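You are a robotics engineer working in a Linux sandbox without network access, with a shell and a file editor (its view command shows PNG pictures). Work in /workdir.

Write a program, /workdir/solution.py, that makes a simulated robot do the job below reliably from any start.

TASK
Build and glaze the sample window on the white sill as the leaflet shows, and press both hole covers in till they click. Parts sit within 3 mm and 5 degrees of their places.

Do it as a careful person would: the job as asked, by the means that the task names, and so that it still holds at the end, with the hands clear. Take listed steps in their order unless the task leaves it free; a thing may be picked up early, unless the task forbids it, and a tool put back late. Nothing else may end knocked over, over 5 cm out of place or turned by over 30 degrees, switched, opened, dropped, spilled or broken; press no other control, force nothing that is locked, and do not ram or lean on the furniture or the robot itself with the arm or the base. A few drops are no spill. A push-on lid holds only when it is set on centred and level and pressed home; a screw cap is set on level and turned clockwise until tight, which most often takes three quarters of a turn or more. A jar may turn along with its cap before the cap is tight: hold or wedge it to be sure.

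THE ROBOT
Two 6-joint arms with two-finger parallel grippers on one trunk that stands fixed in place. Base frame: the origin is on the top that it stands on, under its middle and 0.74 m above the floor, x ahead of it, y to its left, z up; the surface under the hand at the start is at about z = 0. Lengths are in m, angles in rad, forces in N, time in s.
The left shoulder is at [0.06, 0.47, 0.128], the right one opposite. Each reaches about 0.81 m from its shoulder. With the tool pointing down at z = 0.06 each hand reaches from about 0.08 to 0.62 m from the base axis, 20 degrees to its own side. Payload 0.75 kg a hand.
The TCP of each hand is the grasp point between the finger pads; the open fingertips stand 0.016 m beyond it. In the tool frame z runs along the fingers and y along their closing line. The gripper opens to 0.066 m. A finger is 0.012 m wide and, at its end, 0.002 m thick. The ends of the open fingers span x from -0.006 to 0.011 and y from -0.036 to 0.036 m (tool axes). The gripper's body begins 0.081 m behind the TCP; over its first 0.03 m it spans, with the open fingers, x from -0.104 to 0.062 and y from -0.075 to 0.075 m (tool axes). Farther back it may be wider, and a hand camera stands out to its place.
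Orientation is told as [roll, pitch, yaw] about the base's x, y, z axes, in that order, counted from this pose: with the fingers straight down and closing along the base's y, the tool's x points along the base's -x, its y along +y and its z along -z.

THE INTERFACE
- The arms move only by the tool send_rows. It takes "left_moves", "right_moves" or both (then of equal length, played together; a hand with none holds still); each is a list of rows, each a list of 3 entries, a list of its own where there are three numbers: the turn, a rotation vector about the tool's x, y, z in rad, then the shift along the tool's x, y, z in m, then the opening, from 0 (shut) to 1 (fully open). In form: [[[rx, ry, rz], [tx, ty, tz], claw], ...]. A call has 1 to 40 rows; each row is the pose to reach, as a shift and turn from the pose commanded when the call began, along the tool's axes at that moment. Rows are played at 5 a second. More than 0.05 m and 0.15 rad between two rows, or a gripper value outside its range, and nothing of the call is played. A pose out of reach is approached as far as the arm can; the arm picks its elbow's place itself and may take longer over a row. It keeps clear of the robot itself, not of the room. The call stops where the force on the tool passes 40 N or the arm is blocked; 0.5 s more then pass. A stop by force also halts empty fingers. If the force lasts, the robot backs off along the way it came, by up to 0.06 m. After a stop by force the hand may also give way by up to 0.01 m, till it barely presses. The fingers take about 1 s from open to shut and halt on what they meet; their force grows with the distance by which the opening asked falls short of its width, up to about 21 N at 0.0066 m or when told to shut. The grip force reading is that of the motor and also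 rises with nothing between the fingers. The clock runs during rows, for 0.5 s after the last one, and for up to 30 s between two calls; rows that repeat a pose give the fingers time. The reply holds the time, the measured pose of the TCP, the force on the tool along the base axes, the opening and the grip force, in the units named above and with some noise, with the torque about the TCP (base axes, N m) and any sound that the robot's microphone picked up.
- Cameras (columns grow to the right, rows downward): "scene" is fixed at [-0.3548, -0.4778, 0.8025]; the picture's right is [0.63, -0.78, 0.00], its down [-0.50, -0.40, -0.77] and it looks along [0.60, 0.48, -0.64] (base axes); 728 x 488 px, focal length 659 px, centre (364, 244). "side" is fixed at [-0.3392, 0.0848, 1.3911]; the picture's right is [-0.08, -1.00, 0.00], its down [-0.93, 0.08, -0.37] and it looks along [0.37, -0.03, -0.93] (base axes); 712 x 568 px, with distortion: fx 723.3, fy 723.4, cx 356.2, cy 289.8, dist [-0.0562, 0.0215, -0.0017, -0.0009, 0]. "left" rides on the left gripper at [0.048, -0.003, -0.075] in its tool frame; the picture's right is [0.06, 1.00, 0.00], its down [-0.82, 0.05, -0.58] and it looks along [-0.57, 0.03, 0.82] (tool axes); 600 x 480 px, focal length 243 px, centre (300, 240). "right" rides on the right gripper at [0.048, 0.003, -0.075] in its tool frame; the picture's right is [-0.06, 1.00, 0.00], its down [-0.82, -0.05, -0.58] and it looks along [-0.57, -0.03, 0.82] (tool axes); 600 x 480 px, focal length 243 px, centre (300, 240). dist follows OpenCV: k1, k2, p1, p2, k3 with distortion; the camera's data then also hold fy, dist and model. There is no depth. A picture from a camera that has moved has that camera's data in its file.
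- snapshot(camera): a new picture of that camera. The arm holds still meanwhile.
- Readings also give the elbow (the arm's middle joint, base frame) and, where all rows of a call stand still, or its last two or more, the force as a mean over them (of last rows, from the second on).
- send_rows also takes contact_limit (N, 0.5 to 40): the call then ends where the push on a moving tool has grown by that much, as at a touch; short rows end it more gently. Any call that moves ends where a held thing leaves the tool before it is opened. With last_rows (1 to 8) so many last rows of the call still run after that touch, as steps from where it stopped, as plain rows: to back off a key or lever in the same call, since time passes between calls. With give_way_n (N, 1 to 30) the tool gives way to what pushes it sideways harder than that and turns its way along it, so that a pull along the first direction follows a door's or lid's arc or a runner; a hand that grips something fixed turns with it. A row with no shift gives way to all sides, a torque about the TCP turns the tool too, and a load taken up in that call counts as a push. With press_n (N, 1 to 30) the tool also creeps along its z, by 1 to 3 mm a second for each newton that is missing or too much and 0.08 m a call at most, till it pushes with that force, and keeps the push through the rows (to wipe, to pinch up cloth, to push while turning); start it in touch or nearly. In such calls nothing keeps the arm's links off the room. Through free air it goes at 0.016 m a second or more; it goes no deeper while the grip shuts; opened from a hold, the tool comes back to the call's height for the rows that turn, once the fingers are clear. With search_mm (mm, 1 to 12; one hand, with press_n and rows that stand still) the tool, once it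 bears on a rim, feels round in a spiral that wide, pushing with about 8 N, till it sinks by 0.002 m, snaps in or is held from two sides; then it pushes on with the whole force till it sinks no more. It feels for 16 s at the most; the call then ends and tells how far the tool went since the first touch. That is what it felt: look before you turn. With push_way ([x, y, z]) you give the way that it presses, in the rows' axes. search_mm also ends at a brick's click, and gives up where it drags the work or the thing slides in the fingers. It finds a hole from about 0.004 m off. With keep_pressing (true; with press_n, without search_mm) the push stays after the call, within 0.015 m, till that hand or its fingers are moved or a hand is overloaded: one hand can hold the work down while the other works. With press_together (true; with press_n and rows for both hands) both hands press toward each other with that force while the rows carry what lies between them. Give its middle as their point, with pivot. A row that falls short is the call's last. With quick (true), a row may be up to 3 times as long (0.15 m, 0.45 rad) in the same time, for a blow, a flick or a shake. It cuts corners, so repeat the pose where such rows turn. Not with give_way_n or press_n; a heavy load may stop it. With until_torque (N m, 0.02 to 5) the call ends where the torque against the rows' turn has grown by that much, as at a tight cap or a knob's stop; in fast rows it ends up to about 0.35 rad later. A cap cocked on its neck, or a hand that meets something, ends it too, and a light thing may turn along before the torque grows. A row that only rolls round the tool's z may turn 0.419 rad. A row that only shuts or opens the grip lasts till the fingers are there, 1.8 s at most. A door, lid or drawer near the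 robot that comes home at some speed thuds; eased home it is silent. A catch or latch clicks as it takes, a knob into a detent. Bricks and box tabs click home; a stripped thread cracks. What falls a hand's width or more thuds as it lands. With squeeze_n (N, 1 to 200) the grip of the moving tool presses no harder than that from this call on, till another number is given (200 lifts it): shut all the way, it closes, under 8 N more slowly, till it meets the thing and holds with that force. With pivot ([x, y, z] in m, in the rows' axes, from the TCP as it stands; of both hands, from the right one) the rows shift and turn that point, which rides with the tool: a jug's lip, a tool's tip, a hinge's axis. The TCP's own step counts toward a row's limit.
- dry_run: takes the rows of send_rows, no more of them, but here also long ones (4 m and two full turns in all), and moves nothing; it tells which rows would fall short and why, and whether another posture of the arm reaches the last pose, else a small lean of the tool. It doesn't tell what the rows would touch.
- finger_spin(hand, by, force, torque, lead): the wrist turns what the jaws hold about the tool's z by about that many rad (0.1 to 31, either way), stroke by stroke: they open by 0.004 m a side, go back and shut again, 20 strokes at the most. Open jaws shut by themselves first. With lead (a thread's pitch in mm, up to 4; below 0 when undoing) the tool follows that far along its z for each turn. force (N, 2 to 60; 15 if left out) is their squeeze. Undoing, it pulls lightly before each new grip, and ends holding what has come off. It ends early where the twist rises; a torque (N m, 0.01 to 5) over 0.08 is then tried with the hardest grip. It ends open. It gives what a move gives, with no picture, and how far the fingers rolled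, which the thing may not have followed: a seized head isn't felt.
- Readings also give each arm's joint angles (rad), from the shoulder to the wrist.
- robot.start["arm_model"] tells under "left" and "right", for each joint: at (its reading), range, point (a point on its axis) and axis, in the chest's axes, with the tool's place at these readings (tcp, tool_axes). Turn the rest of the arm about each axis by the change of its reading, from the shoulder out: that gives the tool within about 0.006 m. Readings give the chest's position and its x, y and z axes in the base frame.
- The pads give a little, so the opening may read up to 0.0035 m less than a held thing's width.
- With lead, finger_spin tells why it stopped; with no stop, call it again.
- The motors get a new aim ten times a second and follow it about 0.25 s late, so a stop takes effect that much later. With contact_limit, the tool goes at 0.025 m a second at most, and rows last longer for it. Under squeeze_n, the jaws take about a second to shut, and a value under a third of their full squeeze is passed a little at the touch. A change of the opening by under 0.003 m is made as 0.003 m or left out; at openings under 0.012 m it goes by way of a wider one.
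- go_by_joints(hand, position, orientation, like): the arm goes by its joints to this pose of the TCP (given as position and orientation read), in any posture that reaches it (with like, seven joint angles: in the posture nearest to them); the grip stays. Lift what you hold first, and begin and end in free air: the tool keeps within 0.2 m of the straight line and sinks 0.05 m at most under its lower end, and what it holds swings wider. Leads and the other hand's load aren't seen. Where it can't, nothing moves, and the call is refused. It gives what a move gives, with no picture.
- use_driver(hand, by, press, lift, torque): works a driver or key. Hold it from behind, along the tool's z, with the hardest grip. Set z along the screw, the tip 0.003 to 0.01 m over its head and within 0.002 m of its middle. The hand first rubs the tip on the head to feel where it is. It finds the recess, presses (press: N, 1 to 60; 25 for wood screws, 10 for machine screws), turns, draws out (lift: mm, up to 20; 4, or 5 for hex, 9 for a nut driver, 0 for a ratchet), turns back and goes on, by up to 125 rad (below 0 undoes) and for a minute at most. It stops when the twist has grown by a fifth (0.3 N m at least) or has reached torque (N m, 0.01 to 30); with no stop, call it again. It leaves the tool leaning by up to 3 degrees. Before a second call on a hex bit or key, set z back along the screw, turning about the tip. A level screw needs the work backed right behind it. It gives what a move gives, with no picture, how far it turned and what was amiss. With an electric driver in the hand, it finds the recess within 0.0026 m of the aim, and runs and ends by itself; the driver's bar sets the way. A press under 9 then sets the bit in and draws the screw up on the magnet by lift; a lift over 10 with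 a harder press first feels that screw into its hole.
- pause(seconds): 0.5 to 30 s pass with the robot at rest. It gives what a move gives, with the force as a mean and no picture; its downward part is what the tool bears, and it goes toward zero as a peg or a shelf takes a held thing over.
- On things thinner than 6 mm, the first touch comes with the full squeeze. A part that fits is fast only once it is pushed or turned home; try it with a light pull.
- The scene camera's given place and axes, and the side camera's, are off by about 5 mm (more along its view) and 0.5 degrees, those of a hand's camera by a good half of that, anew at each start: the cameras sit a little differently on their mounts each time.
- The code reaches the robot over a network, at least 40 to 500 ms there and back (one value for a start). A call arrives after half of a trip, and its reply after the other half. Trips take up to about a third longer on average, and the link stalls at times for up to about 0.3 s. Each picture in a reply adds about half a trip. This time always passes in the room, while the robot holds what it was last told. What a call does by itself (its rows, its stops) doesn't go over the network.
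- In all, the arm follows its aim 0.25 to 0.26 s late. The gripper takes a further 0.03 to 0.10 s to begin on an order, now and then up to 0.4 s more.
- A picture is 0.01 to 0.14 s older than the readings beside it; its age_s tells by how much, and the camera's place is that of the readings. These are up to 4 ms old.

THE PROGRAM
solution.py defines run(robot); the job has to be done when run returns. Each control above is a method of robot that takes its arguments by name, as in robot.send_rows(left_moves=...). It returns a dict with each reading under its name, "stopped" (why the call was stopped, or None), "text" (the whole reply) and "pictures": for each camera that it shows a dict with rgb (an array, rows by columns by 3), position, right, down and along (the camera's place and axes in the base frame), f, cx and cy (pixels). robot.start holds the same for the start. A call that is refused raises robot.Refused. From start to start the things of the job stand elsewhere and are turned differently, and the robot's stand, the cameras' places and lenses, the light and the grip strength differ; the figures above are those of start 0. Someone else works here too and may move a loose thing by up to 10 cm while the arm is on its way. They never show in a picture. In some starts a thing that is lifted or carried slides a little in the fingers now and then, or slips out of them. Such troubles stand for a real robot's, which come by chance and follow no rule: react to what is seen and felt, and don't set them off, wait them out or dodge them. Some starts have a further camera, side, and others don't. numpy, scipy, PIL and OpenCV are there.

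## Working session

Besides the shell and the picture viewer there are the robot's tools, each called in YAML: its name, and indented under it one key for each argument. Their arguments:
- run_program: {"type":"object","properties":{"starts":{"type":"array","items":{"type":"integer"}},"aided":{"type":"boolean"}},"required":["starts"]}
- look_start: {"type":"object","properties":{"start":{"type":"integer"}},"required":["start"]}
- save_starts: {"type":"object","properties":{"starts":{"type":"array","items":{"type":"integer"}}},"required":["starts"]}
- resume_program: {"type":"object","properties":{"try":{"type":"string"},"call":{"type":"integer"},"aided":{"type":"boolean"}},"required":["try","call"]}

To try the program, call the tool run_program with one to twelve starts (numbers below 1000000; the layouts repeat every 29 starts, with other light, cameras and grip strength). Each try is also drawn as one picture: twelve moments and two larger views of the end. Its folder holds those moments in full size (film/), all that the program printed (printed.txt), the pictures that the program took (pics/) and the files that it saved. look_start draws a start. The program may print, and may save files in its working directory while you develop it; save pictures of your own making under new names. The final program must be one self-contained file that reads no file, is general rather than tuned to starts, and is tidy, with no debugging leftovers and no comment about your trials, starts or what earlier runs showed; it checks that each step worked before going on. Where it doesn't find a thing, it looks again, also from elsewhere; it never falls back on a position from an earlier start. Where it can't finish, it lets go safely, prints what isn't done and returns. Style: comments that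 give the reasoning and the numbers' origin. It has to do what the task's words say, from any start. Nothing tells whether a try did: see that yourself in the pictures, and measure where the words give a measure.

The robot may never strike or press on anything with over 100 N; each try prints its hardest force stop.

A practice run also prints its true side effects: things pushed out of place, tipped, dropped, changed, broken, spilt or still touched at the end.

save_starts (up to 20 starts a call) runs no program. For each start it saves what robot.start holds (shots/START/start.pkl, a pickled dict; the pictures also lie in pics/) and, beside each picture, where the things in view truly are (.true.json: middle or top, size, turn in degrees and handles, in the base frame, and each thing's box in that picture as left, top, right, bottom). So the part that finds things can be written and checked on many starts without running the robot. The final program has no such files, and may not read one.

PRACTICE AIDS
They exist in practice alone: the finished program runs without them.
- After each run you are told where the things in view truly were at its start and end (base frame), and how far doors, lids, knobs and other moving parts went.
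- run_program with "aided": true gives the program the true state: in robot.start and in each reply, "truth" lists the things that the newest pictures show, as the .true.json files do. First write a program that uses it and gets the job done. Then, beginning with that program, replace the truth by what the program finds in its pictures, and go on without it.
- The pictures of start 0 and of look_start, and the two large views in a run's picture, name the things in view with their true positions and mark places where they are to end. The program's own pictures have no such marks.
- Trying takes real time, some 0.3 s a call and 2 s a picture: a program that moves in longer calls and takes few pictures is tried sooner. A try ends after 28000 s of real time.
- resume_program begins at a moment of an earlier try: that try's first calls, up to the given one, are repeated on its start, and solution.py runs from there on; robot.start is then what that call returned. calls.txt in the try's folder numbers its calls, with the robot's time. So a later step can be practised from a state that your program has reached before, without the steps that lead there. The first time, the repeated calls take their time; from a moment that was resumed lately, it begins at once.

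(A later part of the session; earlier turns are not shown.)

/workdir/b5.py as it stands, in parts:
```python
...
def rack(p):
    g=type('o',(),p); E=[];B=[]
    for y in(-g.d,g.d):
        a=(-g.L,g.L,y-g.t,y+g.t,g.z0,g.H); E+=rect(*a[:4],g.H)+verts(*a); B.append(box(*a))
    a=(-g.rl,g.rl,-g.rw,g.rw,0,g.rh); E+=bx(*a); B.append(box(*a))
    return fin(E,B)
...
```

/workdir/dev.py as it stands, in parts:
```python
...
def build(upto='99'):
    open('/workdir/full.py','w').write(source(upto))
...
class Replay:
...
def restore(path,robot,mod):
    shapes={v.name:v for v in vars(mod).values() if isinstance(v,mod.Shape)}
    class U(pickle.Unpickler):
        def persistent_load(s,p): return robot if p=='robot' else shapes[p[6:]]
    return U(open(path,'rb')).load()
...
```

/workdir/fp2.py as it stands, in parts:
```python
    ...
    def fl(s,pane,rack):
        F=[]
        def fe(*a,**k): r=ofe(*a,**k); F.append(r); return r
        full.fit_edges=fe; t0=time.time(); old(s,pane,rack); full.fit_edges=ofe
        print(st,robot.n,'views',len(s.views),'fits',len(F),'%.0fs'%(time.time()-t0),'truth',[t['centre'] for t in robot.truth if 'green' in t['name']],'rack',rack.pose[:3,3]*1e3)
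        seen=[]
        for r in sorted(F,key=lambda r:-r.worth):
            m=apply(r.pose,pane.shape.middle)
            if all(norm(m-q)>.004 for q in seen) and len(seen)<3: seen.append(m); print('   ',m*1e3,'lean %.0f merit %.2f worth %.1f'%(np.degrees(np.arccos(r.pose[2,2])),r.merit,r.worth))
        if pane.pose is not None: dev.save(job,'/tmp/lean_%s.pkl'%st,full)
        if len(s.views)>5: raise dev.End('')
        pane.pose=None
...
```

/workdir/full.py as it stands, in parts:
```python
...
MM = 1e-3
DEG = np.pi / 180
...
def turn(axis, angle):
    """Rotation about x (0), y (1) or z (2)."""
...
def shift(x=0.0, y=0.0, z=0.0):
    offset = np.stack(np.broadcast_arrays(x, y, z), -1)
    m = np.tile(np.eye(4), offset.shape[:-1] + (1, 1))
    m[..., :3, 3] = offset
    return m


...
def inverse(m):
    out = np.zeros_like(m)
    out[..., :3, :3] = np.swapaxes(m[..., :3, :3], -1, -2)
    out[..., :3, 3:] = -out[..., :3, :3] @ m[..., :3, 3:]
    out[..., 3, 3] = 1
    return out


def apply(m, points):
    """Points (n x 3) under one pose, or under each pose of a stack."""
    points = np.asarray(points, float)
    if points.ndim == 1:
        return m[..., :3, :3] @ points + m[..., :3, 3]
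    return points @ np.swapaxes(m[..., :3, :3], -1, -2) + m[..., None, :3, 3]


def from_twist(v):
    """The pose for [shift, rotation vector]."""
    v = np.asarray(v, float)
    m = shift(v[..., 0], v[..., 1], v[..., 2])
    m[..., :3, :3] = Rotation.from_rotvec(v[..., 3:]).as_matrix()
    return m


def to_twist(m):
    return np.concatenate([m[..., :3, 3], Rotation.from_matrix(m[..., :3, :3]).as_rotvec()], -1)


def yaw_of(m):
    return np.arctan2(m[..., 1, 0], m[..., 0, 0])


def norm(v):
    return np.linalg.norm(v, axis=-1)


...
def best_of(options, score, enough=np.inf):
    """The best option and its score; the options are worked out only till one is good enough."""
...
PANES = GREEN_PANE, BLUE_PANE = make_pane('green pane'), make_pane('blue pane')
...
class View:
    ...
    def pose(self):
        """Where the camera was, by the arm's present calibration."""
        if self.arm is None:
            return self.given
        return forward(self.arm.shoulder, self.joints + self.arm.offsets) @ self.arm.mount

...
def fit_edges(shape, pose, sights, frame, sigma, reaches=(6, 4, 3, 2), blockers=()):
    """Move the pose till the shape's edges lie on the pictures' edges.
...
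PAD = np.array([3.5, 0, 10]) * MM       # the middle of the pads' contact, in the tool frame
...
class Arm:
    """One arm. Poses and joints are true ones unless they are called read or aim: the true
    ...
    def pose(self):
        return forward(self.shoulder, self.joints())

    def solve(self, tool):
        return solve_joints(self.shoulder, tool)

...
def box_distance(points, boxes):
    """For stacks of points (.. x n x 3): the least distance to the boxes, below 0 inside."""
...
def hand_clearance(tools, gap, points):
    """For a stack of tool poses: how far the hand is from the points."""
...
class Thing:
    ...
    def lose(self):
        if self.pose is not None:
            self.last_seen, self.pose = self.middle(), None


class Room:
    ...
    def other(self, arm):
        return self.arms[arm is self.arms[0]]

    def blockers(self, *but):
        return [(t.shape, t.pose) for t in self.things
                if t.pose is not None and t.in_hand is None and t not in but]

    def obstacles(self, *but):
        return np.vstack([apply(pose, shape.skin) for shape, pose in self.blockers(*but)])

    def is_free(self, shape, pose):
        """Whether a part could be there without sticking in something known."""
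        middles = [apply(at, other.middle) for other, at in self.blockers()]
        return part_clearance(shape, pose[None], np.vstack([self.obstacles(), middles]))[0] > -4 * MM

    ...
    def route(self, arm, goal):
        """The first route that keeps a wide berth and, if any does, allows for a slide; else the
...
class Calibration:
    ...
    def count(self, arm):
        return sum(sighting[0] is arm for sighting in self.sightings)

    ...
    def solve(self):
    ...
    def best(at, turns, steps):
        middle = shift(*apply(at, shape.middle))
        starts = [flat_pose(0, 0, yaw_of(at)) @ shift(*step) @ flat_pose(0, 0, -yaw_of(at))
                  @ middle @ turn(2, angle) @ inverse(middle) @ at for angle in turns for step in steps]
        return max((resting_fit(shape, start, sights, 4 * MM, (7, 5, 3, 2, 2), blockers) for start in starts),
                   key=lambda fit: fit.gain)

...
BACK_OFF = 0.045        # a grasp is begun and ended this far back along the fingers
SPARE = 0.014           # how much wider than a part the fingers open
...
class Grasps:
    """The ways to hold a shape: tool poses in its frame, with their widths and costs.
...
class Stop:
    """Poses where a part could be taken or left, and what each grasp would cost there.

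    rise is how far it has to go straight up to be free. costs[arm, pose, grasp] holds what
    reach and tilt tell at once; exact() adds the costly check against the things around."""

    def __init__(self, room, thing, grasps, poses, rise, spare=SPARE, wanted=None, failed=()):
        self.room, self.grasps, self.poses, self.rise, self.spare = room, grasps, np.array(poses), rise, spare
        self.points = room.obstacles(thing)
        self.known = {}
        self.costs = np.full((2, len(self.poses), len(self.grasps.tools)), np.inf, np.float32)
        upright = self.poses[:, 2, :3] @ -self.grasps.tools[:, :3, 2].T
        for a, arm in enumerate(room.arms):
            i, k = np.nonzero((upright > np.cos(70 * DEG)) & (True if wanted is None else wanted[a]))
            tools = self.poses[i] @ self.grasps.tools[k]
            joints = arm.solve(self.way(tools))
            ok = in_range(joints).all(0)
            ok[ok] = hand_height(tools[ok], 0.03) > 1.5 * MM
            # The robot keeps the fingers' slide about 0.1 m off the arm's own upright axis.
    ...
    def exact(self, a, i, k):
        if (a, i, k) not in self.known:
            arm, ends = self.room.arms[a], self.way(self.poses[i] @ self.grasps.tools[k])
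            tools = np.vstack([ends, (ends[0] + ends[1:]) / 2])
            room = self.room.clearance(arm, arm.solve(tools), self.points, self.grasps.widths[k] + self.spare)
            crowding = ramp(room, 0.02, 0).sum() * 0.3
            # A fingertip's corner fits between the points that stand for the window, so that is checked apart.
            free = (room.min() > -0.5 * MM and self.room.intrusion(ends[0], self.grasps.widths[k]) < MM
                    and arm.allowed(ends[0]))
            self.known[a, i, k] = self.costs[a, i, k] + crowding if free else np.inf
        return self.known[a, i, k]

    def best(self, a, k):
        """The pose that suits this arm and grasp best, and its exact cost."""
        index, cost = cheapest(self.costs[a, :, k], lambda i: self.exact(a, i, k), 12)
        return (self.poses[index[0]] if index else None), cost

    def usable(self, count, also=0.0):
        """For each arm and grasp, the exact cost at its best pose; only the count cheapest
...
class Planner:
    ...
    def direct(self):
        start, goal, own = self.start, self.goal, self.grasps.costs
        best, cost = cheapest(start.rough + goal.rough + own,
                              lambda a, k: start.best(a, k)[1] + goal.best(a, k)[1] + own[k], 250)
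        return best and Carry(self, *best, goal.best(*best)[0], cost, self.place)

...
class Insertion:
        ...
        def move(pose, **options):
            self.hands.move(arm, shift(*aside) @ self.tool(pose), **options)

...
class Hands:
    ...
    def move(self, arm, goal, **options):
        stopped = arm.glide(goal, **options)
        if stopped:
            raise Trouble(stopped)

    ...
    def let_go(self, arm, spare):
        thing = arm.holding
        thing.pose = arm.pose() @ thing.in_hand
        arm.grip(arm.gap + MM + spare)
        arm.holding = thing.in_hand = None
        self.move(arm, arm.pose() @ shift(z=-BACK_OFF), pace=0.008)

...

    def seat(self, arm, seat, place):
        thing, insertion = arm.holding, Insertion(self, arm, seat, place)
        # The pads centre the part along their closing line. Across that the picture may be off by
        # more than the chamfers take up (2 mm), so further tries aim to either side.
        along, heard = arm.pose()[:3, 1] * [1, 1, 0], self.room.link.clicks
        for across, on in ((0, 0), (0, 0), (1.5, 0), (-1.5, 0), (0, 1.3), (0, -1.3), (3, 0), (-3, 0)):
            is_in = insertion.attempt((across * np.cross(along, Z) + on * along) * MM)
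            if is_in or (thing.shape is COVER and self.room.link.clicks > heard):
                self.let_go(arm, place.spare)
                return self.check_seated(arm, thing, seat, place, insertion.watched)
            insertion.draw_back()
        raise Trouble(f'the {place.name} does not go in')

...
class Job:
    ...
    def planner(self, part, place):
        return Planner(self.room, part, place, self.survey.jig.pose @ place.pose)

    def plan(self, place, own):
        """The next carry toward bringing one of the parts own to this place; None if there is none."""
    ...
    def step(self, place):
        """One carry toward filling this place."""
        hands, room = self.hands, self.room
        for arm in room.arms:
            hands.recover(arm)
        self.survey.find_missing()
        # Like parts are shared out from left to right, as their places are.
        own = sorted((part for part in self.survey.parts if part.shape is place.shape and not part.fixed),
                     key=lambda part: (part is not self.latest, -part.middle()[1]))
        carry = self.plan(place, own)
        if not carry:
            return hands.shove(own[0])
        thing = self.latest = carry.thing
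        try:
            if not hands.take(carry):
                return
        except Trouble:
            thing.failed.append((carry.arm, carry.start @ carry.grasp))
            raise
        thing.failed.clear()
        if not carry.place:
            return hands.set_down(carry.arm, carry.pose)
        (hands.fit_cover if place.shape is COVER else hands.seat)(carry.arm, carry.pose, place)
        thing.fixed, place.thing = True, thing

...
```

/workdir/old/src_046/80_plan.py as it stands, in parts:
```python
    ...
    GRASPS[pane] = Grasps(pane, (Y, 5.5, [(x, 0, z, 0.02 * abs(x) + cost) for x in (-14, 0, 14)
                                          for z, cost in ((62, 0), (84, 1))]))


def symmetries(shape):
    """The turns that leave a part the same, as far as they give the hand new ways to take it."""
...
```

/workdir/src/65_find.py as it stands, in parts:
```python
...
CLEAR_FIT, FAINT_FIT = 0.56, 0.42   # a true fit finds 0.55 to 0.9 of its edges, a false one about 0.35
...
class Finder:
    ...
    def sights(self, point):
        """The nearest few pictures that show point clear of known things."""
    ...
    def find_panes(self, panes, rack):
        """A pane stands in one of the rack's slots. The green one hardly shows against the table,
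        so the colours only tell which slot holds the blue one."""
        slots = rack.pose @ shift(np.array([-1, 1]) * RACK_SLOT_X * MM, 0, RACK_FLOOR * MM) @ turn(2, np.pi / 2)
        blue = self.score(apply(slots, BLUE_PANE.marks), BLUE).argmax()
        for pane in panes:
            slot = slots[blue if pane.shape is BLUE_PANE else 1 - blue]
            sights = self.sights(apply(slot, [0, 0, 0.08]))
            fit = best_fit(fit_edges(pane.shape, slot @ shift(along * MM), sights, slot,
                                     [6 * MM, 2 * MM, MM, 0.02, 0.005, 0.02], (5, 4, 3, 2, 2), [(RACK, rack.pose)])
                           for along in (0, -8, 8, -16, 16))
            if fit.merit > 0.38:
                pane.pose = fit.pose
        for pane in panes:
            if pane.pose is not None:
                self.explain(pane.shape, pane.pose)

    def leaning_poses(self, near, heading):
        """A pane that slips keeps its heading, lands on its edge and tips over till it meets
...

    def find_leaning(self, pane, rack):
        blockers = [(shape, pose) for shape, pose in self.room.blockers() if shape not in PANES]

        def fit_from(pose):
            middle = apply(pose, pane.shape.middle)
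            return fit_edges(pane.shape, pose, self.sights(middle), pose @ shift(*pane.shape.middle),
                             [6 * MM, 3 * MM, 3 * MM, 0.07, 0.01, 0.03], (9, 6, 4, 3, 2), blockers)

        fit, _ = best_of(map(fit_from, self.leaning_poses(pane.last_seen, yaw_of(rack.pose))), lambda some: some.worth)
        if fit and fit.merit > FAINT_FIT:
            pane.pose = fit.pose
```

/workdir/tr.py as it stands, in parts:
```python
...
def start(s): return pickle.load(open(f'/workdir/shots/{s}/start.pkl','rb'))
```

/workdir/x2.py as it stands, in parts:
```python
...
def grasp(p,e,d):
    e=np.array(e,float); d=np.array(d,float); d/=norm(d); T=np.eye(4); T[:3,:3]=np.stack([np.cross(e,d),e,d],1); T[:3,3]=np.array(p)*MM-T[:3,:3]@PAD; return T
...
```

```bash
cd /workdir && python - <<'E'
def sub(p,a,b):
    s=open(p).read(); assert s.count(a)==1,(p,a,s.count(a)); open(p,'w').write(s.replace(a,b))
s=open('src/65_find.py').read()
a=s.index('    def find_leaning(self')
b=s.index('            pane.pose = fit.pose\n',s.index('fit, _ = best_of(map(fit_from'))+len('            pane.pose = fit.pose\n')
s=s[:a]+'''    def find_leaning(self, pane, rack):
        shape, known = pane.shape, self.room.blockers()
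        opaque = [(other, pose) for other, pose in known if other not in PANES]

        def fit_from(pose):
            middle = pose @ shift(*shape.middle)
            return fit_edges(shape, pose, self.sights(middle[:3, 3]), middle,
                             [6 * MM, 3 * MM, 3 * MM, 0.07, 0.01, 0.03], (9, 6, 4, 3, 2), opaque)

        def is_its_own(fit):
            """Close beside the other pane, that one's edges would pass for it."""
            middle = apply(fit.pose, shape.middle)[None]
            return self.room.is_free(shape, fit.pose) and all(
                box_distance(apply(inverse(pose), middle), other.bulk) > 0.02 for other, pose in known if other in PANES)

        fits = filter(is_its_own, map(fit_from, self.leaning_poses(pane.last_seen, yaw_of(rack.pose))))
        fit, _ = best_of(fits, lambda some: some.worth)
        if fit and fit.merit > CLEAR_FIT:
            pane.pose = fit.pose
'''+s[b:]
open('src/65_find.py','w').write(s)
sub('fp2.py','''        def fe(*a,**k): r=ofe(*a,**k); F.append(r); return r
        full.fit_edges=fe; t0=time.time(); old(s,pane,rack); full.fit_edges=ofe''','''        obo=full.best_of
        def bo(o,sc,*a): F.extend(o); return obo(F,sc,*a)
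        full.best_of=bo; t0=time.time(); old(s,pane,rack); full.best_of=obo''')
sub('fp2.py','''        seen=[]
''','''        seen=[]
        if robot.n-n in(7,): F=[]
''')
sub('fp2.py','norm(m-q)>.004','norm((m-q)*[1,.1,1])>.006')
E
python fp2.py 141 142 143 | cut -c1-120
```

```text
141 820 views 3 fits 152 13s truth [[0.4, 0.319, 0.067]] rack [398.5 318.2  -0.6]
    [397.9 321.5  66.6] lean 39 merit 0.78 worth 138.7
    [397.9 259.3  66.8] lean 38 merit 0.50 worth 39.1
    [453.6 305.7  40.1] lean 26 merit 0.55 worth 36.8
141 821 views 3 fits 152 12s truth [[0.4, 0.319, 0.067]] rack [398.5 318.2  -0.6]
141 852 views 17 fits 151 22s truth [[0.4, 0.319, 0.067]] rack [398.5 318.2  -0.6]
    [397.8 321.5  66.6] lean 39 merit 0.78 worth 241.0
    [404.1 321.7  69.1] lean 34 merit 0.48 worth 33.8
    [397.9 259.7  66.9] lean 39 merit 0.44 worth 29.4

142 309 views 3 fits 162 15s truth [[0.4, 0.378, 0.067]] rack [404.3 362.    3.1]
    [403.1 375.7  70.4] lean 38 merit 0.89 worth 169.5
    [470.1 352.3  38.1] lean 38 merit 0.60 worth 48.9
    [407.1 345.1  89.8] lean 31 merit 0.56 worth 48.4
142 310 views 3 fits 162 15s truth [[0.4, 0.378, 0.067]] rack [404.3 362.    3.1]
142 341 views 17 fits 166 23s truth [[0.4, 0.378, 0.067]] rack [404.3 362.    3.1]
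    [403.  375.4  69.9] lean 38 merit 0.83 worth 226.7
    [408.  374.7  73.6] lean 35 merit 0.55 worth 70.5
    [403.  305.2  70.5] lean 38 merit 0.46 worth 34.4

143 389 views 3 fits 193 14s truth [[0.278, 0.427, 0.033]] rack [302.9 413.6   1.8]
    [287.3 428.6  65. ] lean 72 merit 0.47 worth 20.5
    [356.4 402.6  46.9] lean 26 merit 0.41 worth 7.7
    [307.7 395.1  71.9] lean 34 merit 0.37 worth 2.8
143 390 views 3 fits 193 14s truth [[0.278, 0.427, 0.033]] rack [302.9 413.6   1.8]
143 421 views 17 fits 173 23s truth [[0.278, 0.427, 0.033]] rack [302.9 413.6   1.8]
    [301.5 427.5  75.9] lean 37 merit 0.40 worth 13.6
    [304.  413.8  67.6] lean 42 merit 0.39 worth 11.1
    [287.4 416.5  64. ] lean 73 merit 0.34 worth 5.1
```

```bash
cd /workdir && python - <<'E'
def sub(p,a,b):
    s=open(p).read(); assert s.count(a)==1,(p,a,s.count(a)); open(p,'w').write(s.replace(a,b))
sub('src/65_find.py','''        if fit and fit.merit > CLEAR_FIT:
            pane.pose = fit.pose''','''        if fit and fit.merit > 0.65:    # the rack's edges alone can make up half of a pane's outline
            pane.pose = fit.pose''')
E
cat > fp3.py <<'E'
import sys,time,dev,numpy as np,glob
dev.build()
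import full
from full import *
np.set_printoptions(precision=1,suppress=True)
for st in sys.argv[1:]:
    d=glob.glob('/workdir/runs/047_start'+st)[0]
    robot=dev.Replay(d,n=0); job=dev.restore('/tmp/lean_%s.pkl'%st,robot,full)
    Arm.allowed=lambda s,g:True
    t=job.survey.parts[10]; t0=time.time(); c=job.plan(job.places[10],[t])
    if not c: print(st,'no plan'); continue
    tl=lambda p:np.degrees(np.arccos(-(p@c.grasp)[2,2]))
    print(st,c.thing.shape.name,c.arm.side,'pad',apply(c.grasp,PAD)*1e3,'tilt %.0f/%.0f'%(tl(c.start),tl(c.pose)),'to',c.pose[:3,3]*1e3,'yaw %.0f'%(yaw_of(c.pose)/DEG),'cost %.1f'%c.cost,'%.0fs'%(time.time()-t0),'joints',c.arm.solve(c.start@c.grasp))
    print('  route',job.room.route(c.arm,c.arm.solve(c.start@c.grasp@shift(z=-BACK_OFF))) is not None)
E
python fp3.py 141 142
```

```text
141 green pane left pad [ 0.  0. 84.] tilt 41/15 to [338.4  61.3  42.8] yaw 90 cost 3.6 1s joints [-0.2  0.6  1.3 -0.4  1.8 -1.8]
  route True
142 blue pane left pad [ 0.  0. 84.] tilt 0/0 to [120.  90.   0.] yaw 90 cost 3.8 6s joints [-0.3  0.2  1.8  0.   1.2  1.3]
  route True
```

```bash
cd /workdir && sed -n 946,999p full.py; cat > fp4.py <<'E'
import sys,time,dev,numpy as np,glob
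dev.build()
import full
from full import *
np.set_printoptions(precision=1,suppress=True)
for st in sys.argv[1:]:
    d=glob.glob('/workdir/runs/047_start'+st)[0]
    robot=dev.Replay(d,n=0); job=dev.restore('/tmp/lean_%s.pkl'%st,robot,full)
    Arm.allowed=lambda s,g:True
    t,b=job.survey.parts[10:12]
    print(st,'green top',apply(t.pose,[0,0,.098])*1e3,'foot',t.pose[:3,3]*1e3,'blue top',apply(b.pose,[0,0,.098])*1e3)
    P=job.planner(t,job.places[10]); G=P.grasps; u=P.start.usable(60)
    for ai,k in zip(*np.unravel_index(np.argsort(u,axis=None)[:10],u.shape)):
        if np.isfinite(u[ai,k]): T=P.start.best(ai,k)[0]@G.tools[k]; print('  ',ai,apply(G.tools[k],PAD)*1e3,'tilt %.0f c %.1f'%(np.degrees(np.arccos(-T[2,2])),u[ai,k]),'clear',hand_clearance(T[None],.0195,job.room.obstacles(t))*1e3)
E
python fp4.py 141 142
```

```text
def densely(vias, step):
    """Joint angles along the way through vias, at most step apart."""
    return np.vstack([np.linspace(a, b, int(np.abs(b - a).max() / step) + 2) for a, b in zip(vias, vias[1:])])


def hand_boxes(gap):
    """The half of the hand at y > 0; the other half mirrors it."""
    return np.vstack([FINGER_BOXES + np.array([0, gap / 2, 0])[:, None], BODY_BOXES])


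def box_corners(boxes):
    return np.array([corner for b in boxes for corner in itertools.product(*b)])


def box_distance(points, boxes):
    """For stacks of points (.. x n x 3): the least distance to the boxes, below 0 inside."""
    least = np.full(points.shape[:-2], np.inf)
    if points.shape[-2]:
        for bounds in boxes:
            out = np.abs(points - bounds.mean(1)) - (bounds[:, 1] - bounds[:, 0]) / 2
            least = np.minimum(least, (norm(np.maximum(out, 0)) + np.minimum(out.max(-1), 0)).min(-1))
    return least


def near_points(points, centres, radius):
    """Those points that lie within the box round the centres, widened by radius."""
    centres = centres.reshape(-1, 3)
    return points[((points > centres.min(0) - radius) & (points < centres.max(0) + radius)).all(1)]


def hand_clearance(tools, gap, points):
    """For a stack of tool poses: how far the hand is from the points."""
    out = np.empty(len(tools))
    for first in range(0, len(tools), 8):
        some = tools[first:first + 8]
        local = apply(inverse(some), near_points(points, apply(some, [-0.015, 0, -0.11]), 0.17))
        local[..., 1] = np.abs(local[..., 1])
        out[first:first + 8] = box_distance(local, hand_boxes(gap))
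    return out


def hand_corners(tools, gap):
    corners = box_corners(hand_boxes(gap))
    return apply(tools, np.vstack([corners, corners * [1, -1, 1]]))


def hand_height(tools, gap):
    return hand_corners(tools, gap)[..., 2].min(-1)


def part_clearance(shape, poses, points):
    """For a stack of a part's poses: how far it is from the points."""
    points = near_points(points, apply(poses, shape.corners), 0.04)
    return box_distance(apply(inverse(poses), points), shape.bulk)
141 green top [428.4 321.7 104.8] foot [367.2 321.3  28.3] blue top [428.7 318.6 103. ]
   0 [ 0.  0. 84.] tilt 41 c 3.5 clear [-0.4]
   0 [ 0.  0. 84.] tilt 41 c 3.5 clear [-0.4]
   0 [ 0.  0. 84.] tilt 41 c 3.5 clear [-0.4]
   0 [ 0.  0. 84.] tilt 41 c 3.5 clear [-0.4]
   0 [64.  0. 84.] tilt 39 c 6.4 clear [-0.4]
   0 [-64.   0.  84.] tilt 39 c 6.4 clear [-0.4]
   0 [-64.   0.  84.] tilt 39 c 6.4 clear [-0.4]
   0 [64.  0. 84.] tilt 39 c 6.4 clear [-0.4]
   0 [64.  0. 84.] tilt 39 c 6.5 clear [-0.4]
   0 [-64.   0.  84.] tilt 39 c 6.5 clear [-0.4]
142 green top [433.2 375.6 108.5] foot [372.8 375.2  31.3] blue top [433.9 362.4 106.1]
   0 [-64.   0.  84.] tilt 40 c 6.7 clear [-0.5]
   0 [64.  0. 84.] tilt 40 c 6.7 clear [-0.5]
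   0 [-64.   0.  84.] tilt 43 c 7.0 clear [-0.1]
   0 [64.  0. 84.] tilt 43 c 7.0 clear [-0.1]
   0 [-64.   0.  84.] tilt 47 c 7.1 clear [-0.3]
   0 [64.  0. 84.] tilt 47 c 7.1 clear [-0.3]
   0 [-64.   0.  36.] tilt 47 c 7.2 clear [-0.]
   0 [64.  0. 36.] tilt 47 c 7.2 clear [-0.]
   0 [64.  0. 28.] tilt 51 c 7.6 clear [3.5]
   0 [-64.   0.  28.] tilt 51 c 7.6 clear [3.5]
```

```bash
cd /workdir && cp old/src_046/80_plan.py src/80_plan.py && python - <<'E'
def sub(p,a,b):
    s=open(p).read(); assert s.count(a)==1,(p,a,s.count(a)); open(p,'w').write(s.replace(a,b))
p='src/80_plan.py'
sub(p,'''                                          for z, cost in ((62, 0), (84, 1))]))
''','''                                          for z, cost in ((62, 0), (84, 1))]))
# A pane that leans on something leaves a finger room only at its ends, well below its prop.
END_GRASPS = Grasps(GREEN_PANE, (Y, 5.5, [(x, 0, z, 0) for x in (-64, 64) for z in (28, 36, 44)]))
''')
sub(p,'''    rise is how far it has to go straight up to be free. costs[arm, pose, grasp] holds what
    reach and tilt tell at once; exact() adds the costly check against the things around."""

    def __init__(self, room, thing, grasps, poses, rise, spare=SPARE, wanted=None, failed=()):
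        self.room, self.grasps, self.poses, self.rise, self.spare = room, grasps, np.array(poses), rise, spare
        self.points = room.obstacles(thing)
''','''    rise is how far it has to go straight up to be free. costs[arm, pose, grasp] holds what
    reach and tilt tell at once; exact() adds the costly check that the hand keeps margin from
    the things around."""

    def __init__(self, room, thing, grasps, poses, rise, spare=SPARE, wanted=None, failed=(), margin=-0.5 * MM):
        self.room, self.grasps, self.poses, self.rise, self.spare = room, grasps, np.array(poses), rise, spare
        self.points, self.margin = room.obstacles(thing), margin
''')
sub(p,'free = (room.min() > -0.5 * MM and','free = (room.min() > self.margin and')
s=open(p).read().rstrip('\n')+'''


def is_leaning(thing):
    return thing.shape in PANES and thing.pose[2, 2] < np.cos(10 * DEG)


def upright_on_foot(pose):
    return shift(*pose[:3, 3]) @ turn(2, yaw_of(pose))


class Righting(Planner):
    """The carry that turns a leaning pane upright on its foot. The margin keeps the thin
    fingertips from passing between the points that stand for its prop."""

    def __init__(self, room, thing):
        self.room, self.thing, self.place, self.grasps = room, thing, None, END_GRASPS
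        self.start, self.goal = (Stop(room, thing, END_GRASPS, [pose], 0, failed=thing.failed, margin=2.5 * MM)
                                 for pose in (thing.pose, upright_on_foot(thing.pose)))
'''
tail=open(p).read(); n=len(tail)-len(tail.rstrip('\n'))
open(p,'w').write(s.rstrip('\n')+'\n'*n)
sub('src/90_hands.py','''    def seat(self, arm, seat, place):
''','''    def stand_up(self, arm):
        """Turn a leaning pane upright while its foot bears its weight. A foot that has caught in
        the mouth of a slot finds the way in under a light push, and the pane follows once let go."""
        thing = arm.holding
        upright = upright_on_foot(arm.pose() @ thing.in_hand)
        lean = to_twist(inverse(upright) @ arm.pose() @ thing.in_hand)
        for share, deeper in ((0.7, 1), (0.4, 2), (0.15, 3), (0, 4), (0, 8)):
            pose = shift(z=-deeper * MM) @ upright @ from_twist(share * lean)
            self.move(arm, pose @ inverse(thing.in_hand), pace=0.004, free=False)
        self.let_go(arm, SPARE)
        if (upright - thing.pose)[2, 3] > 5 * MM:
            thing.lose()        # it is looked for in the slots first
        else:
            thing.pose = upright

    def seat(self, arm, seat, place):
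''')
p='src/95_job.py'
sub(p,'''        carry = self.plan(place, own)
''','''        leaning = is_leaning(own[0])
        carry = Righting(room, own[0]).direct() if leaning else self.plan(place, own)
''')
sub(p,'''        if not carry.place:
''','''        if leaning:
            return hands.stand_up(carry.arm)
        if not carry.place:
''')
E
sed -i 's/c=job.plan(job.places\[10\],\[t\])/c=Righting(job.room,t).direct()/' fp3.py; python fp3.py 141 142; sed -n 91,94p full.py
```

```text
141 green pane left pad [-64.   0.  28.] tilt 62/52 to [367.2 321.3  28.3] yaw -90 cost 9.1 1s joints [ 0.2  0.5  1.8 -0.8  1.6 -1.4]
  route True
142 green pane left pad [-64.   0.  28.] tilt 51/38 to [372.8 375.2  31.3] yaw -90 cost 4.6 1s joints [ 0.2  0.5  1.7 -0.5  1.7 -1.4]
  route True
def yaw_of(m):
    return np.arctan2(m[..., 1, 0], m[..., 0, 0])
```

```bash
cd /workdir && ls && cmp solution.py old/solution_046.py && echo same && cat dev.py && cat y1.py && cat from.json && cat sp.sh sm.sh && wc -l src/*.py
```

```text
__pycache__
a1.py
a2.py
a3.py
b1.py
b1b.py
b2.py
b3.py
b4.py
b5.py
base.py
bund.py
c1.py
cal0.py
cf.py
cf2.py
cv.py
d1.py
d2.py
d3.py
d4.py
d5.py
dev.py
drops.json
drops3.json
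e1.py
e2.py
e3.py
e4.py
e5.py
e6.py
e7.py
ed.py
ef.py
ex0.py
f1.py
fp1.py
fp2.py
fp3.py
fp4.py
from.json
full.py
g1.py
g2.py
g3.py
g4.py
g5.py
g6.py
g7.py
g8.py
geo.py
h0.py
h1.py
h2.py
h3.py
h4.py
h5.py
k0.py
k1.py
l3.py
l4.py
l5.py
l6.py
lag.py
lag2.py
lg.py
m1.py
m2.py
mon.py
msill.py
old
p1.py
pics
q1.py
q2.py
q3.py
q4.py
r1.py
r2.py
rp.py
runs
shots
show.sh
sillfit.pkl
sillfit2.pkl
sim.py
sm.sh
solution.py
sp.sh
spy.py
src
st.py
st2.py
st3.py
start0
sv.py
sv2.py
t1.py
t2.py
t3.py
t4.py
t5.py
tr.py
u1.py
u2.py
u3.py
u4.py
v
w1.py
w2.py
w3.py
w4.py
x1.py
x2.py
x3.py
x4.py
x5.py
x6.py
x7.py
x8.py
x9.py
y1.py
y2.py
y3.py
z1.json
z1.py
z2.json
z2.py
same
import glob, os, pickle, signal, time, sys, numpy as np, cv2
np.set_printoptions(precision=2,suppress=True,linewidth=200)
def source(upto='99'):
    return ''.join(open(f).read() for f in sorted(glob.glob('/workdir/src/*.py')) if os.path.basename(f)[:2]<=upto)
def load(g,upto='99'):
    for f in sorted(glob.glob('/workdir/src/*.py')):
        if os.path.basename(f)[:2]<=upto: exec(compile(open(f).read(),f,'exec'),g)
class Refused(Exception): pass
class Still:
    Refused=Refused
    def __init__(s,start): s.start=start
def draw(g,view,camera,shape,pose,im=None,sc=1,col=(255,0,255),blockers=()):
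    if im is None: im=cv2.resize(view.rgb[...,::-1],None,fx=sc,fy=sc,interpolation=cv2.INTER_CUBIC)
    _,uv,_=g['edge_samples'](view,camera,shape,pose,blockers,spacing=2.5/sc); q=((uv+.5)*sc-.5).round().astype(int); im[q[:,1],q[:,0]]=col
    return im
def build(upto='99'):
    open('/workdir/full.py','w').write(source(upto))
def pack(r):
    r=dict(r)
    if r.get('pictures'): r['pictures']={k:{**c,'rgb':cv2.imencode('.png',np.asarray(c['rgb']),[cv2.IMWRITE_PNG_COMPRESSION,1])[1]} for k,c in r['pictures'].items()}
    return r
def unpack(r):
    r=dict(r)
    if r.get('pictures'): r['pictures']={k:{**c,'rgb':cv2.imdecode(c['rgb'],1)} for k,c in r['pictures'].items()}
    return r
def alarm(*a): raise End('dev alarm')
class Logged:
    def __init__(s,robot,n=0,limit=400,seconds=900):
        s.limit=limit; s.seconds=seconds; s.t0=time.time(); signal.signal(signal.SIGALRM,alarm); signal.alarm(int(seconds+900)); s.r=robot; s.start=robot.start; s.Refused=robot.Refused; s.f=open('log.pkl','wb'); s.n=n; s.put('start',{},robot.start); s.truth=robot.start.get('truth')
    def put(s,name,k,r): pickle.dump((name,k,pack(r)),s.f); s.f.flush()
    def __getattr__(s,name):
        if name.startswith('_'): raise AttributeError(name)
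        def f(**k):
            s.n+=1
            if s.n>s.limit or time.time()-s.t0>s.seconds: raise End('dev limit: %d calls, %.0f s'%(s.n,time.time()-s.t0))
            try: r=getattr(s.r,name)(**k)
            except s.Refused as e: s.put(name,k,{'refused':str(e)}); raise
            s.put(name,k,r)
            if name=='snapshot': s.truth=r.get('truth')
            return r
        return f
def rundir(run): return glob.glob('/workdir/runs/%03d_*'%run)[0] if isinstance(run,int) else run
def readlog(run):
    out=[]; f=open(rundir(run)+'/log.pkl','rb')
    while True:
        try: out.append(pickle.load(f))
        except EOFError: return out
class End(BaseException): pass
class Replay:
    Refused=Refused
    def __init__(s,run,n=0,stop=None):
        s.L=readlog(run); s.start=unpack(s.L[0][2]); s.n=n; s.stop=stop; s.truth=s.start.get('truth')
    def __getattr__(s,name):
        if name.startswith('_'): raise AttributeError(name)
        def f(**k):
            s.n+=1
            if s.n>=len(s.L) or s.n==s.stop: raise End('end of log at %d'%s.n)
            nm,kk,r=s.L[s.n]
            if nm!=name or set(k)!=set(kk): raise End('diverged at %d: %s %s for %s %s'%(s.n,name,list(k),nm,list(kk)))
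            if 'refused' in r: raise Refused(r['refused'])
            if name=='snapshot': s.truth=r.get('truth')
            return unpack(r)
        return f
def save(obj,path,mod):
    class P(pickle.Pickler):
        def persistent_id(s,o):
            if isinstance(o,(Logged,Replay,Still)): return 'robot'
            if isinstance(o,mod.Shape): return 'shape:'+o.name
        def reducer_override(s,o):
            if isinstance(o,mod.View): [vars(o).pop(k,0) for k in('classes','tone','_classes')]
            return NotImplemented
    with open(path,'wb') as f: P(f).dump(obj)
def restore(path,robot,mod):
    shapes={v.name:v for v in vars(mod).values() if isinstance(v,mod.Shape)}
    class U(pickle.Unpickler):
        def persistent_load(s,p): return robot if p=='robot' else shapes[p[6:]]
    return U(open(path,'rb')).load()
def stub(module):
    build(); open('/workdir/solution.py','w').write("import sys\nsys.path.insert(0,'/workdir')\nfrom %s import run\n"%module)
NAMES={'frame spigot':'SPIGOT','white window stile':'STILE','white window mullion':'MULLION','blue setting block':'BLOCK','green tinted pane':'GREEN_PANE','blue tinted pane':'BLUE_PANE','white head rail':'RAIL','black hole cover':'COVER'}
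def truth(mod,things):
    out=[]
    for t in things:
        if t['name'] in NAMES:
            sh=getattr(mod,NAMES[t['name']]); out.append((sh,mod.shift(*t['centre'])@mod.turn(2,t['yaw']*mod.DEG)@mod.shift(*-sh.middle)))
    return out
import spy,dev,full,sys,os,json
FROM=json.load(open('/workdir/from.json'))
def run(robot):
    if FROM:
        robot=dev.Logged(robot,n=int(FROM[-7:-4]),limit=2500,seconds=2400); job=dev.restore(FROM,robot,full); full.Survey.run=lambda s:None
    else:
        robot=dev.Logged(robot,limit=1500,seconds=2400); job=full.Job(robot)
    spy.install(robot,job)
    try: job.run()
    finally: sys.stdout.flush()
null
#!/bin/bash
# sp.sh RUN START FROM TO [width]
awk -v a=$3 -v b=$4 '{ if ($1+0>0) n=$1+0 } n>=a && n<=b' /workdir/runs/$(printf %03d $1)_start$2/spy.txt | sed -E 's/window ([0-9.]+)\/[0-9]+ /w\1/g; s/; the commanded.*//; s/ rot \[[^]]*\]//' | cut -c1-${5:-200}
#!/bin/bash
# summary of runs: troubles and the end
for d in /workdir/runs/$(printf %03d $1)_start*; do echo "== $(basename $d) $(grep -c PLAN $d/spy.txt) plans, $(grep PLAN $d/spy.txt | tail -1 | grep -o 't=[0-9]*')"; grep -E "TROUBLE|NO PLAN|MISTAKEN|RETRY|MISSING|stopped|thud|not seen|out of reach" $d/spy.txt | cut -c1-${2:-200} | head -${3:-8}; done
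   163 src/10_geom.py
   257 src/20_shapes.py
   306 src/30_vision.py
   198 src/40_arm.py
   318 src/50_room.py
   109 src/60_calib.py
   290 src/65_find.py
   137 src/70_survey.py
   270 src/80_plan.py
    39 src/85_places.py
   408 src/90_hands.py
   100 src/95_job.py
  2595 total
```

```bash
cd /workdir && diff -ru old/src_046 src
```

```text
diff -ru old/src_046/65_find.py src/65_find.py
--- old/src_046/65_find.py	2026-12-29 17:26:15.044567089 +0000
+++ src/65_find.py	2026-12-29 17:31:56.742037590 +0000
@@ -251,3 +251,40 @@
         for pane in panes:
             if pane.pose is not None:
                 self.explain(pane.shape, pane.pose)
+
+    def leaning_poses(self, near, heading):
+        """A pane that slips keeps its heading, lands on its edge and tips over till it meets
+        something. These are the poses that come of that, as far as they are steep enough for a
+        finger to get under the pane."""
+        obstacles = self.room.obstacles()
+        around = shift(*grid(np.arange(-0.12, 0.12, 0.012), np.arange(-0.12, 0.12, 0.006)))
+        for foot in np.vstack([flat_pose(*near[:2], heading + side * np.pi / 2) @ around for side in (-1, 1)]):
+            along, ahead, up = apply(inverse(foot), obstacles).T
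+            across = np.abs(along) < PANE_HALF * MM
+            floor = up[across & (np.abs(ahead) < 0.005)].max(initial=0)
+            met = across & (ahead > 0) & (np.hypot(ahead, up - floor) < PANE_HEIGHT * MM)
+            leans = np.arctan2(ahead[met], up[met] - floor)
+            if floor < 0.05 and (leans < 50 * DEG).any():
+                props = along[met][leans < leans.min() + 3 * DEG]
+                if props.min() < 0 < props.max():       # else it would twist off its prop
+                    yield foot @ shift(z=floor) @ turn(0, -leans.min())
+
+    def find_leaning(self, pane, rack):
+        shape, known = pane.shape, self.room.blockers()
+        opaque = [(other, pose) for other, pose in known if other not in PANES]
+
+        def fit_from(pose):
+            middle = pose @ shift(*shape.middle)
+            return fit_edges(shape, pose, self.sights(middle[:3, 3]), middle,
+                             [6 * MM, 3 * MM, 3 * MM, 0.07, 0.01, 0.03], (9, 6, 4, 3, 2), opaque)
+
+        def is_its_own(fit):
+            """Close beside the other pane, that one's edges would pass for it."""
+            middle = apply(fit.pose, shape.middle)[None]
+            return self.room.is_free(shape, fit.pose) and all(
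+                box_distance(apply(inverse(pose), middle), other.bulk) > 0.02 for other, pose in known if other in PANES)
+
+        fits = filter(is_its_own, map(fit_from, self.leaning_poses(pane.last_seen, yaw_of(rack.pose))))
+        fit, _ = best_of(fits, lambda some: some.worth)
+        if fit and fit.merit > 0.65:    # the rack's edges alone can make up half of a pane's outline
+            pane.pose = fit.pose
diff -ru old/src_046/70_survey.py src/70_survey.py
--- old/src_046/70_survey.py	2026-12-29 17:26:15.043884868 +0000
+++ src/70_survey.py	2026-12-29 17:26:15.073776210 +0000
@@ -131,5 +131,7 @@
                 for part in lost:
                     if part.shape not in PANES:
                         Finder(room, views).find_fallen(part)
+                    elif part.pose is None:
+                        Finder(room, views).find_leaning(part, self.rack)
         if self.missing():
             raise Hopeless(f'the {self.missing()[0].shape.name} is nowhere to be seen')
diff -ru old/src_046/80_plan.py src/80_plan.py
--- old/src_046/80_plan.py	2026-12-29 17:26:15.044295959 +0000
+++ src/80_plan.py	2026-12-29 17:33:22.218472047 +0000
@@ -52,6 +52,8 @@
 for pane in PANES:
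     GRASPS[pane] = Grasps(pane, (Y, 5.5, [(x, 0, z, 0.02 * abs(x) + cost) for x in (-14, 0, 14)
                                           for z, cost in ((62, 0), (84, 1))]))
+# A pane that leans on something leaves a finger room only at its ends, well below its prop.
+END_GRASPS = Grasps(GREEN_PANE, (Y, 5.5, [(x, 0, z, 0) for x in (-64, 64) for z in (28, 36, 44)]))
 
 
 def symmetries(shape):
@@ -67,11 +69,12 @@
     """Poses where a part could be taken or left, and what each grasp would cost there.
 
     rise is how far it has to go straight up to be free. costs[arm, pose, grasp] holds what
-    reach and tilt tell at once; exact() adds the costly check against the things around."""
+    reach and tilt tell at once; exact() adds the costly check that the hand keeps margin from
+    the things around."""
 
-    def __init__(self, room, thing, grasps, poses, rise, spare=SPARE, wanted=None, failed=()):
+    def __init__(self, room, thing, grasps, poses, rise, spare=SPARE, wanted=None, failed=(), margin=-0.5 * MM):
         self.room, self.grasps, self.poses, self.rise, self.spare = room, grasps, np.array(poses), rise, spare
-        self.points = room.obstacles(thing)
+        self.points, self.margin = room.obstacles(thing), margin
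         self.known = {}
         self.costs = np.full((2, len(self.poses), len(self.grasps.tools)), np.inf, np.float32)
         upright = self.poses[:, 2, :3] @ -self.grasps.tools[:, :3, 2].T
@@ -104,7 +107,7 @@
             room = self.room.clearance(arm, arm.solve(tools), self.points, self.grasps.widths[k] + self.spare)
             crowding = ramp(room, 0.02, 0).sum() * 0.3
             # A fingertip's corner fits between the points that stand for the window, so that is checked apart.
-            free = (room.min() > -0.5 * MM and self.room.intrusion(ends[0], self.grasps.widths[k]) < MM
+            free = (room.min() > self.margin and self.room.intrusion(ends[0], self.grasps.widths[k]) < MM
                     and arm.allowed(ends[0]))
             self.known[a, i, k] = self.costs[a, i, k] + crowding if free else np.inf
         return self.known[a, i, k]
@@ -247,3 +250,21 @@
             if not any(carries) and upright < 0.9 and rest[2, 2] > upright - 0.3:
                 carries.append(self.by_the_table(rest, onward=False))
         return min(filter(None, carries), key=lambda carry: carry.cost, default=None)
+
+
+def is_leaning(thing):
+    return thing.shape in PANES and thing.pose[2, 2] < np.cos(10 * DEG)
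+
+
+def upright_on_foot(pose):
+    return shift(*pose[:3, 3]) @ turn(2, yaw_of(pose))
+
+
+class Righting(Planner):
+    """The carry that turns a leaning pane upright on its foot. The margin keeps the thin
+    fingertips from passing between the points that stand for its prop."""
+
+    def __init__(self, room, thing):
+        self.room, self.thing, self.place, self.grasps = room, thing, None, END_GRASPS
+        self.start, self.goal = (Stop(room, thing, END_GRASPS, [pose], 0, failed=thing.failed, margin=2.5 * MM)
+                                 for pose in (thing.pose, upright_on_foot(thing.pose)))
diff -ru old/src_046/90_hands.py src/90_hands.py
--- old/src_046/90_hands.py	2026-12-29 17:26:15.045257849 +0000
+++ src/90_hands.py	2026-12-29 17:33:22.219206378 +0000
@@ -308,6 +308,21 @@
         thing.pose = grounded(thing.shape, pose)
         self.see_loose(arm.look(), thing, 4 * MM)
 
+    def stand_up(self, arm):
+        """Turn a leaning pane upright while its foot bears its weight. A foot that has caught in
+        the mouth of a slot finds the way in under a light push, and the pane follows once let go."""
+        thing = arm.holding
+        upright = upright_on_foot(arm.pose() @ thing.in_hand)
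+        lean = to_twist(inverse(upright) @ arm.pose() @ thing.in_hand)
+        for share, deeper in ((0.7, 1), (0.4, 2), (0.15, 3), (0, 4), (0, 8)):
+            pose = shift(z=-deeper * MM) @ upright @ from_twist(share * lean)
+            self.move(arm, pose @ inverse(thing.in_hand), pace=0.004, free=False)
+        self.let_go(arm, SPARE)
+        if (upright - thing.pose)[2, 3] > 5 * MM:
+            thing.lose()        # it is looked for in the slots first
+        else:
+            thing.pose = upright
+
     def seat(self, arm, seat, place):
         thing, insertion = arm.holding, Insertion(self, arm, seat, place)
         # The pads centre the part along their closing line. Across that the picture may be off by
diff -ru old/src_046/95_job.py src/95_job.py
--- old/src_046/95_job.py	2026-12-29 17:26:15.044613199 +0000
+++ src/95_job.py	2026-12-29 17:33:22.220211239 +0000
@@ -46,7 +46,8 @@
         # Like parts are shared out from left to right, as their places are.
         own = sorted((part for part in self.survey.parts if part.shape is place.shape and not part.fixed),
                      key=lambda part: (part is not self.latest, -part.middle()[1]))
-        carry = self.plan(place, own)
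+        leaning = is_leaning(own[0])
+        carry = Righting(room, own[0]).direct() if leaning else self.plan(place, own)
         if not carry:
             return hands.shove(own[0])
         thing = self.latest = carry.thing
@@ -57,6 +58,8 @@
             thing.failed.append((carry.arm, carry.start @ carry.grasp))
             raise
         thing.failed.clear()
+        if leaning:
+            return hands.stand_up(carry.arm)
         if not carry.place:
             return hands.set_down(carry.arm, carry.pose)
         (hands.fit_cover if place.shape is COVER else hands.seat)(carry.arm, carry.pose, place)
```

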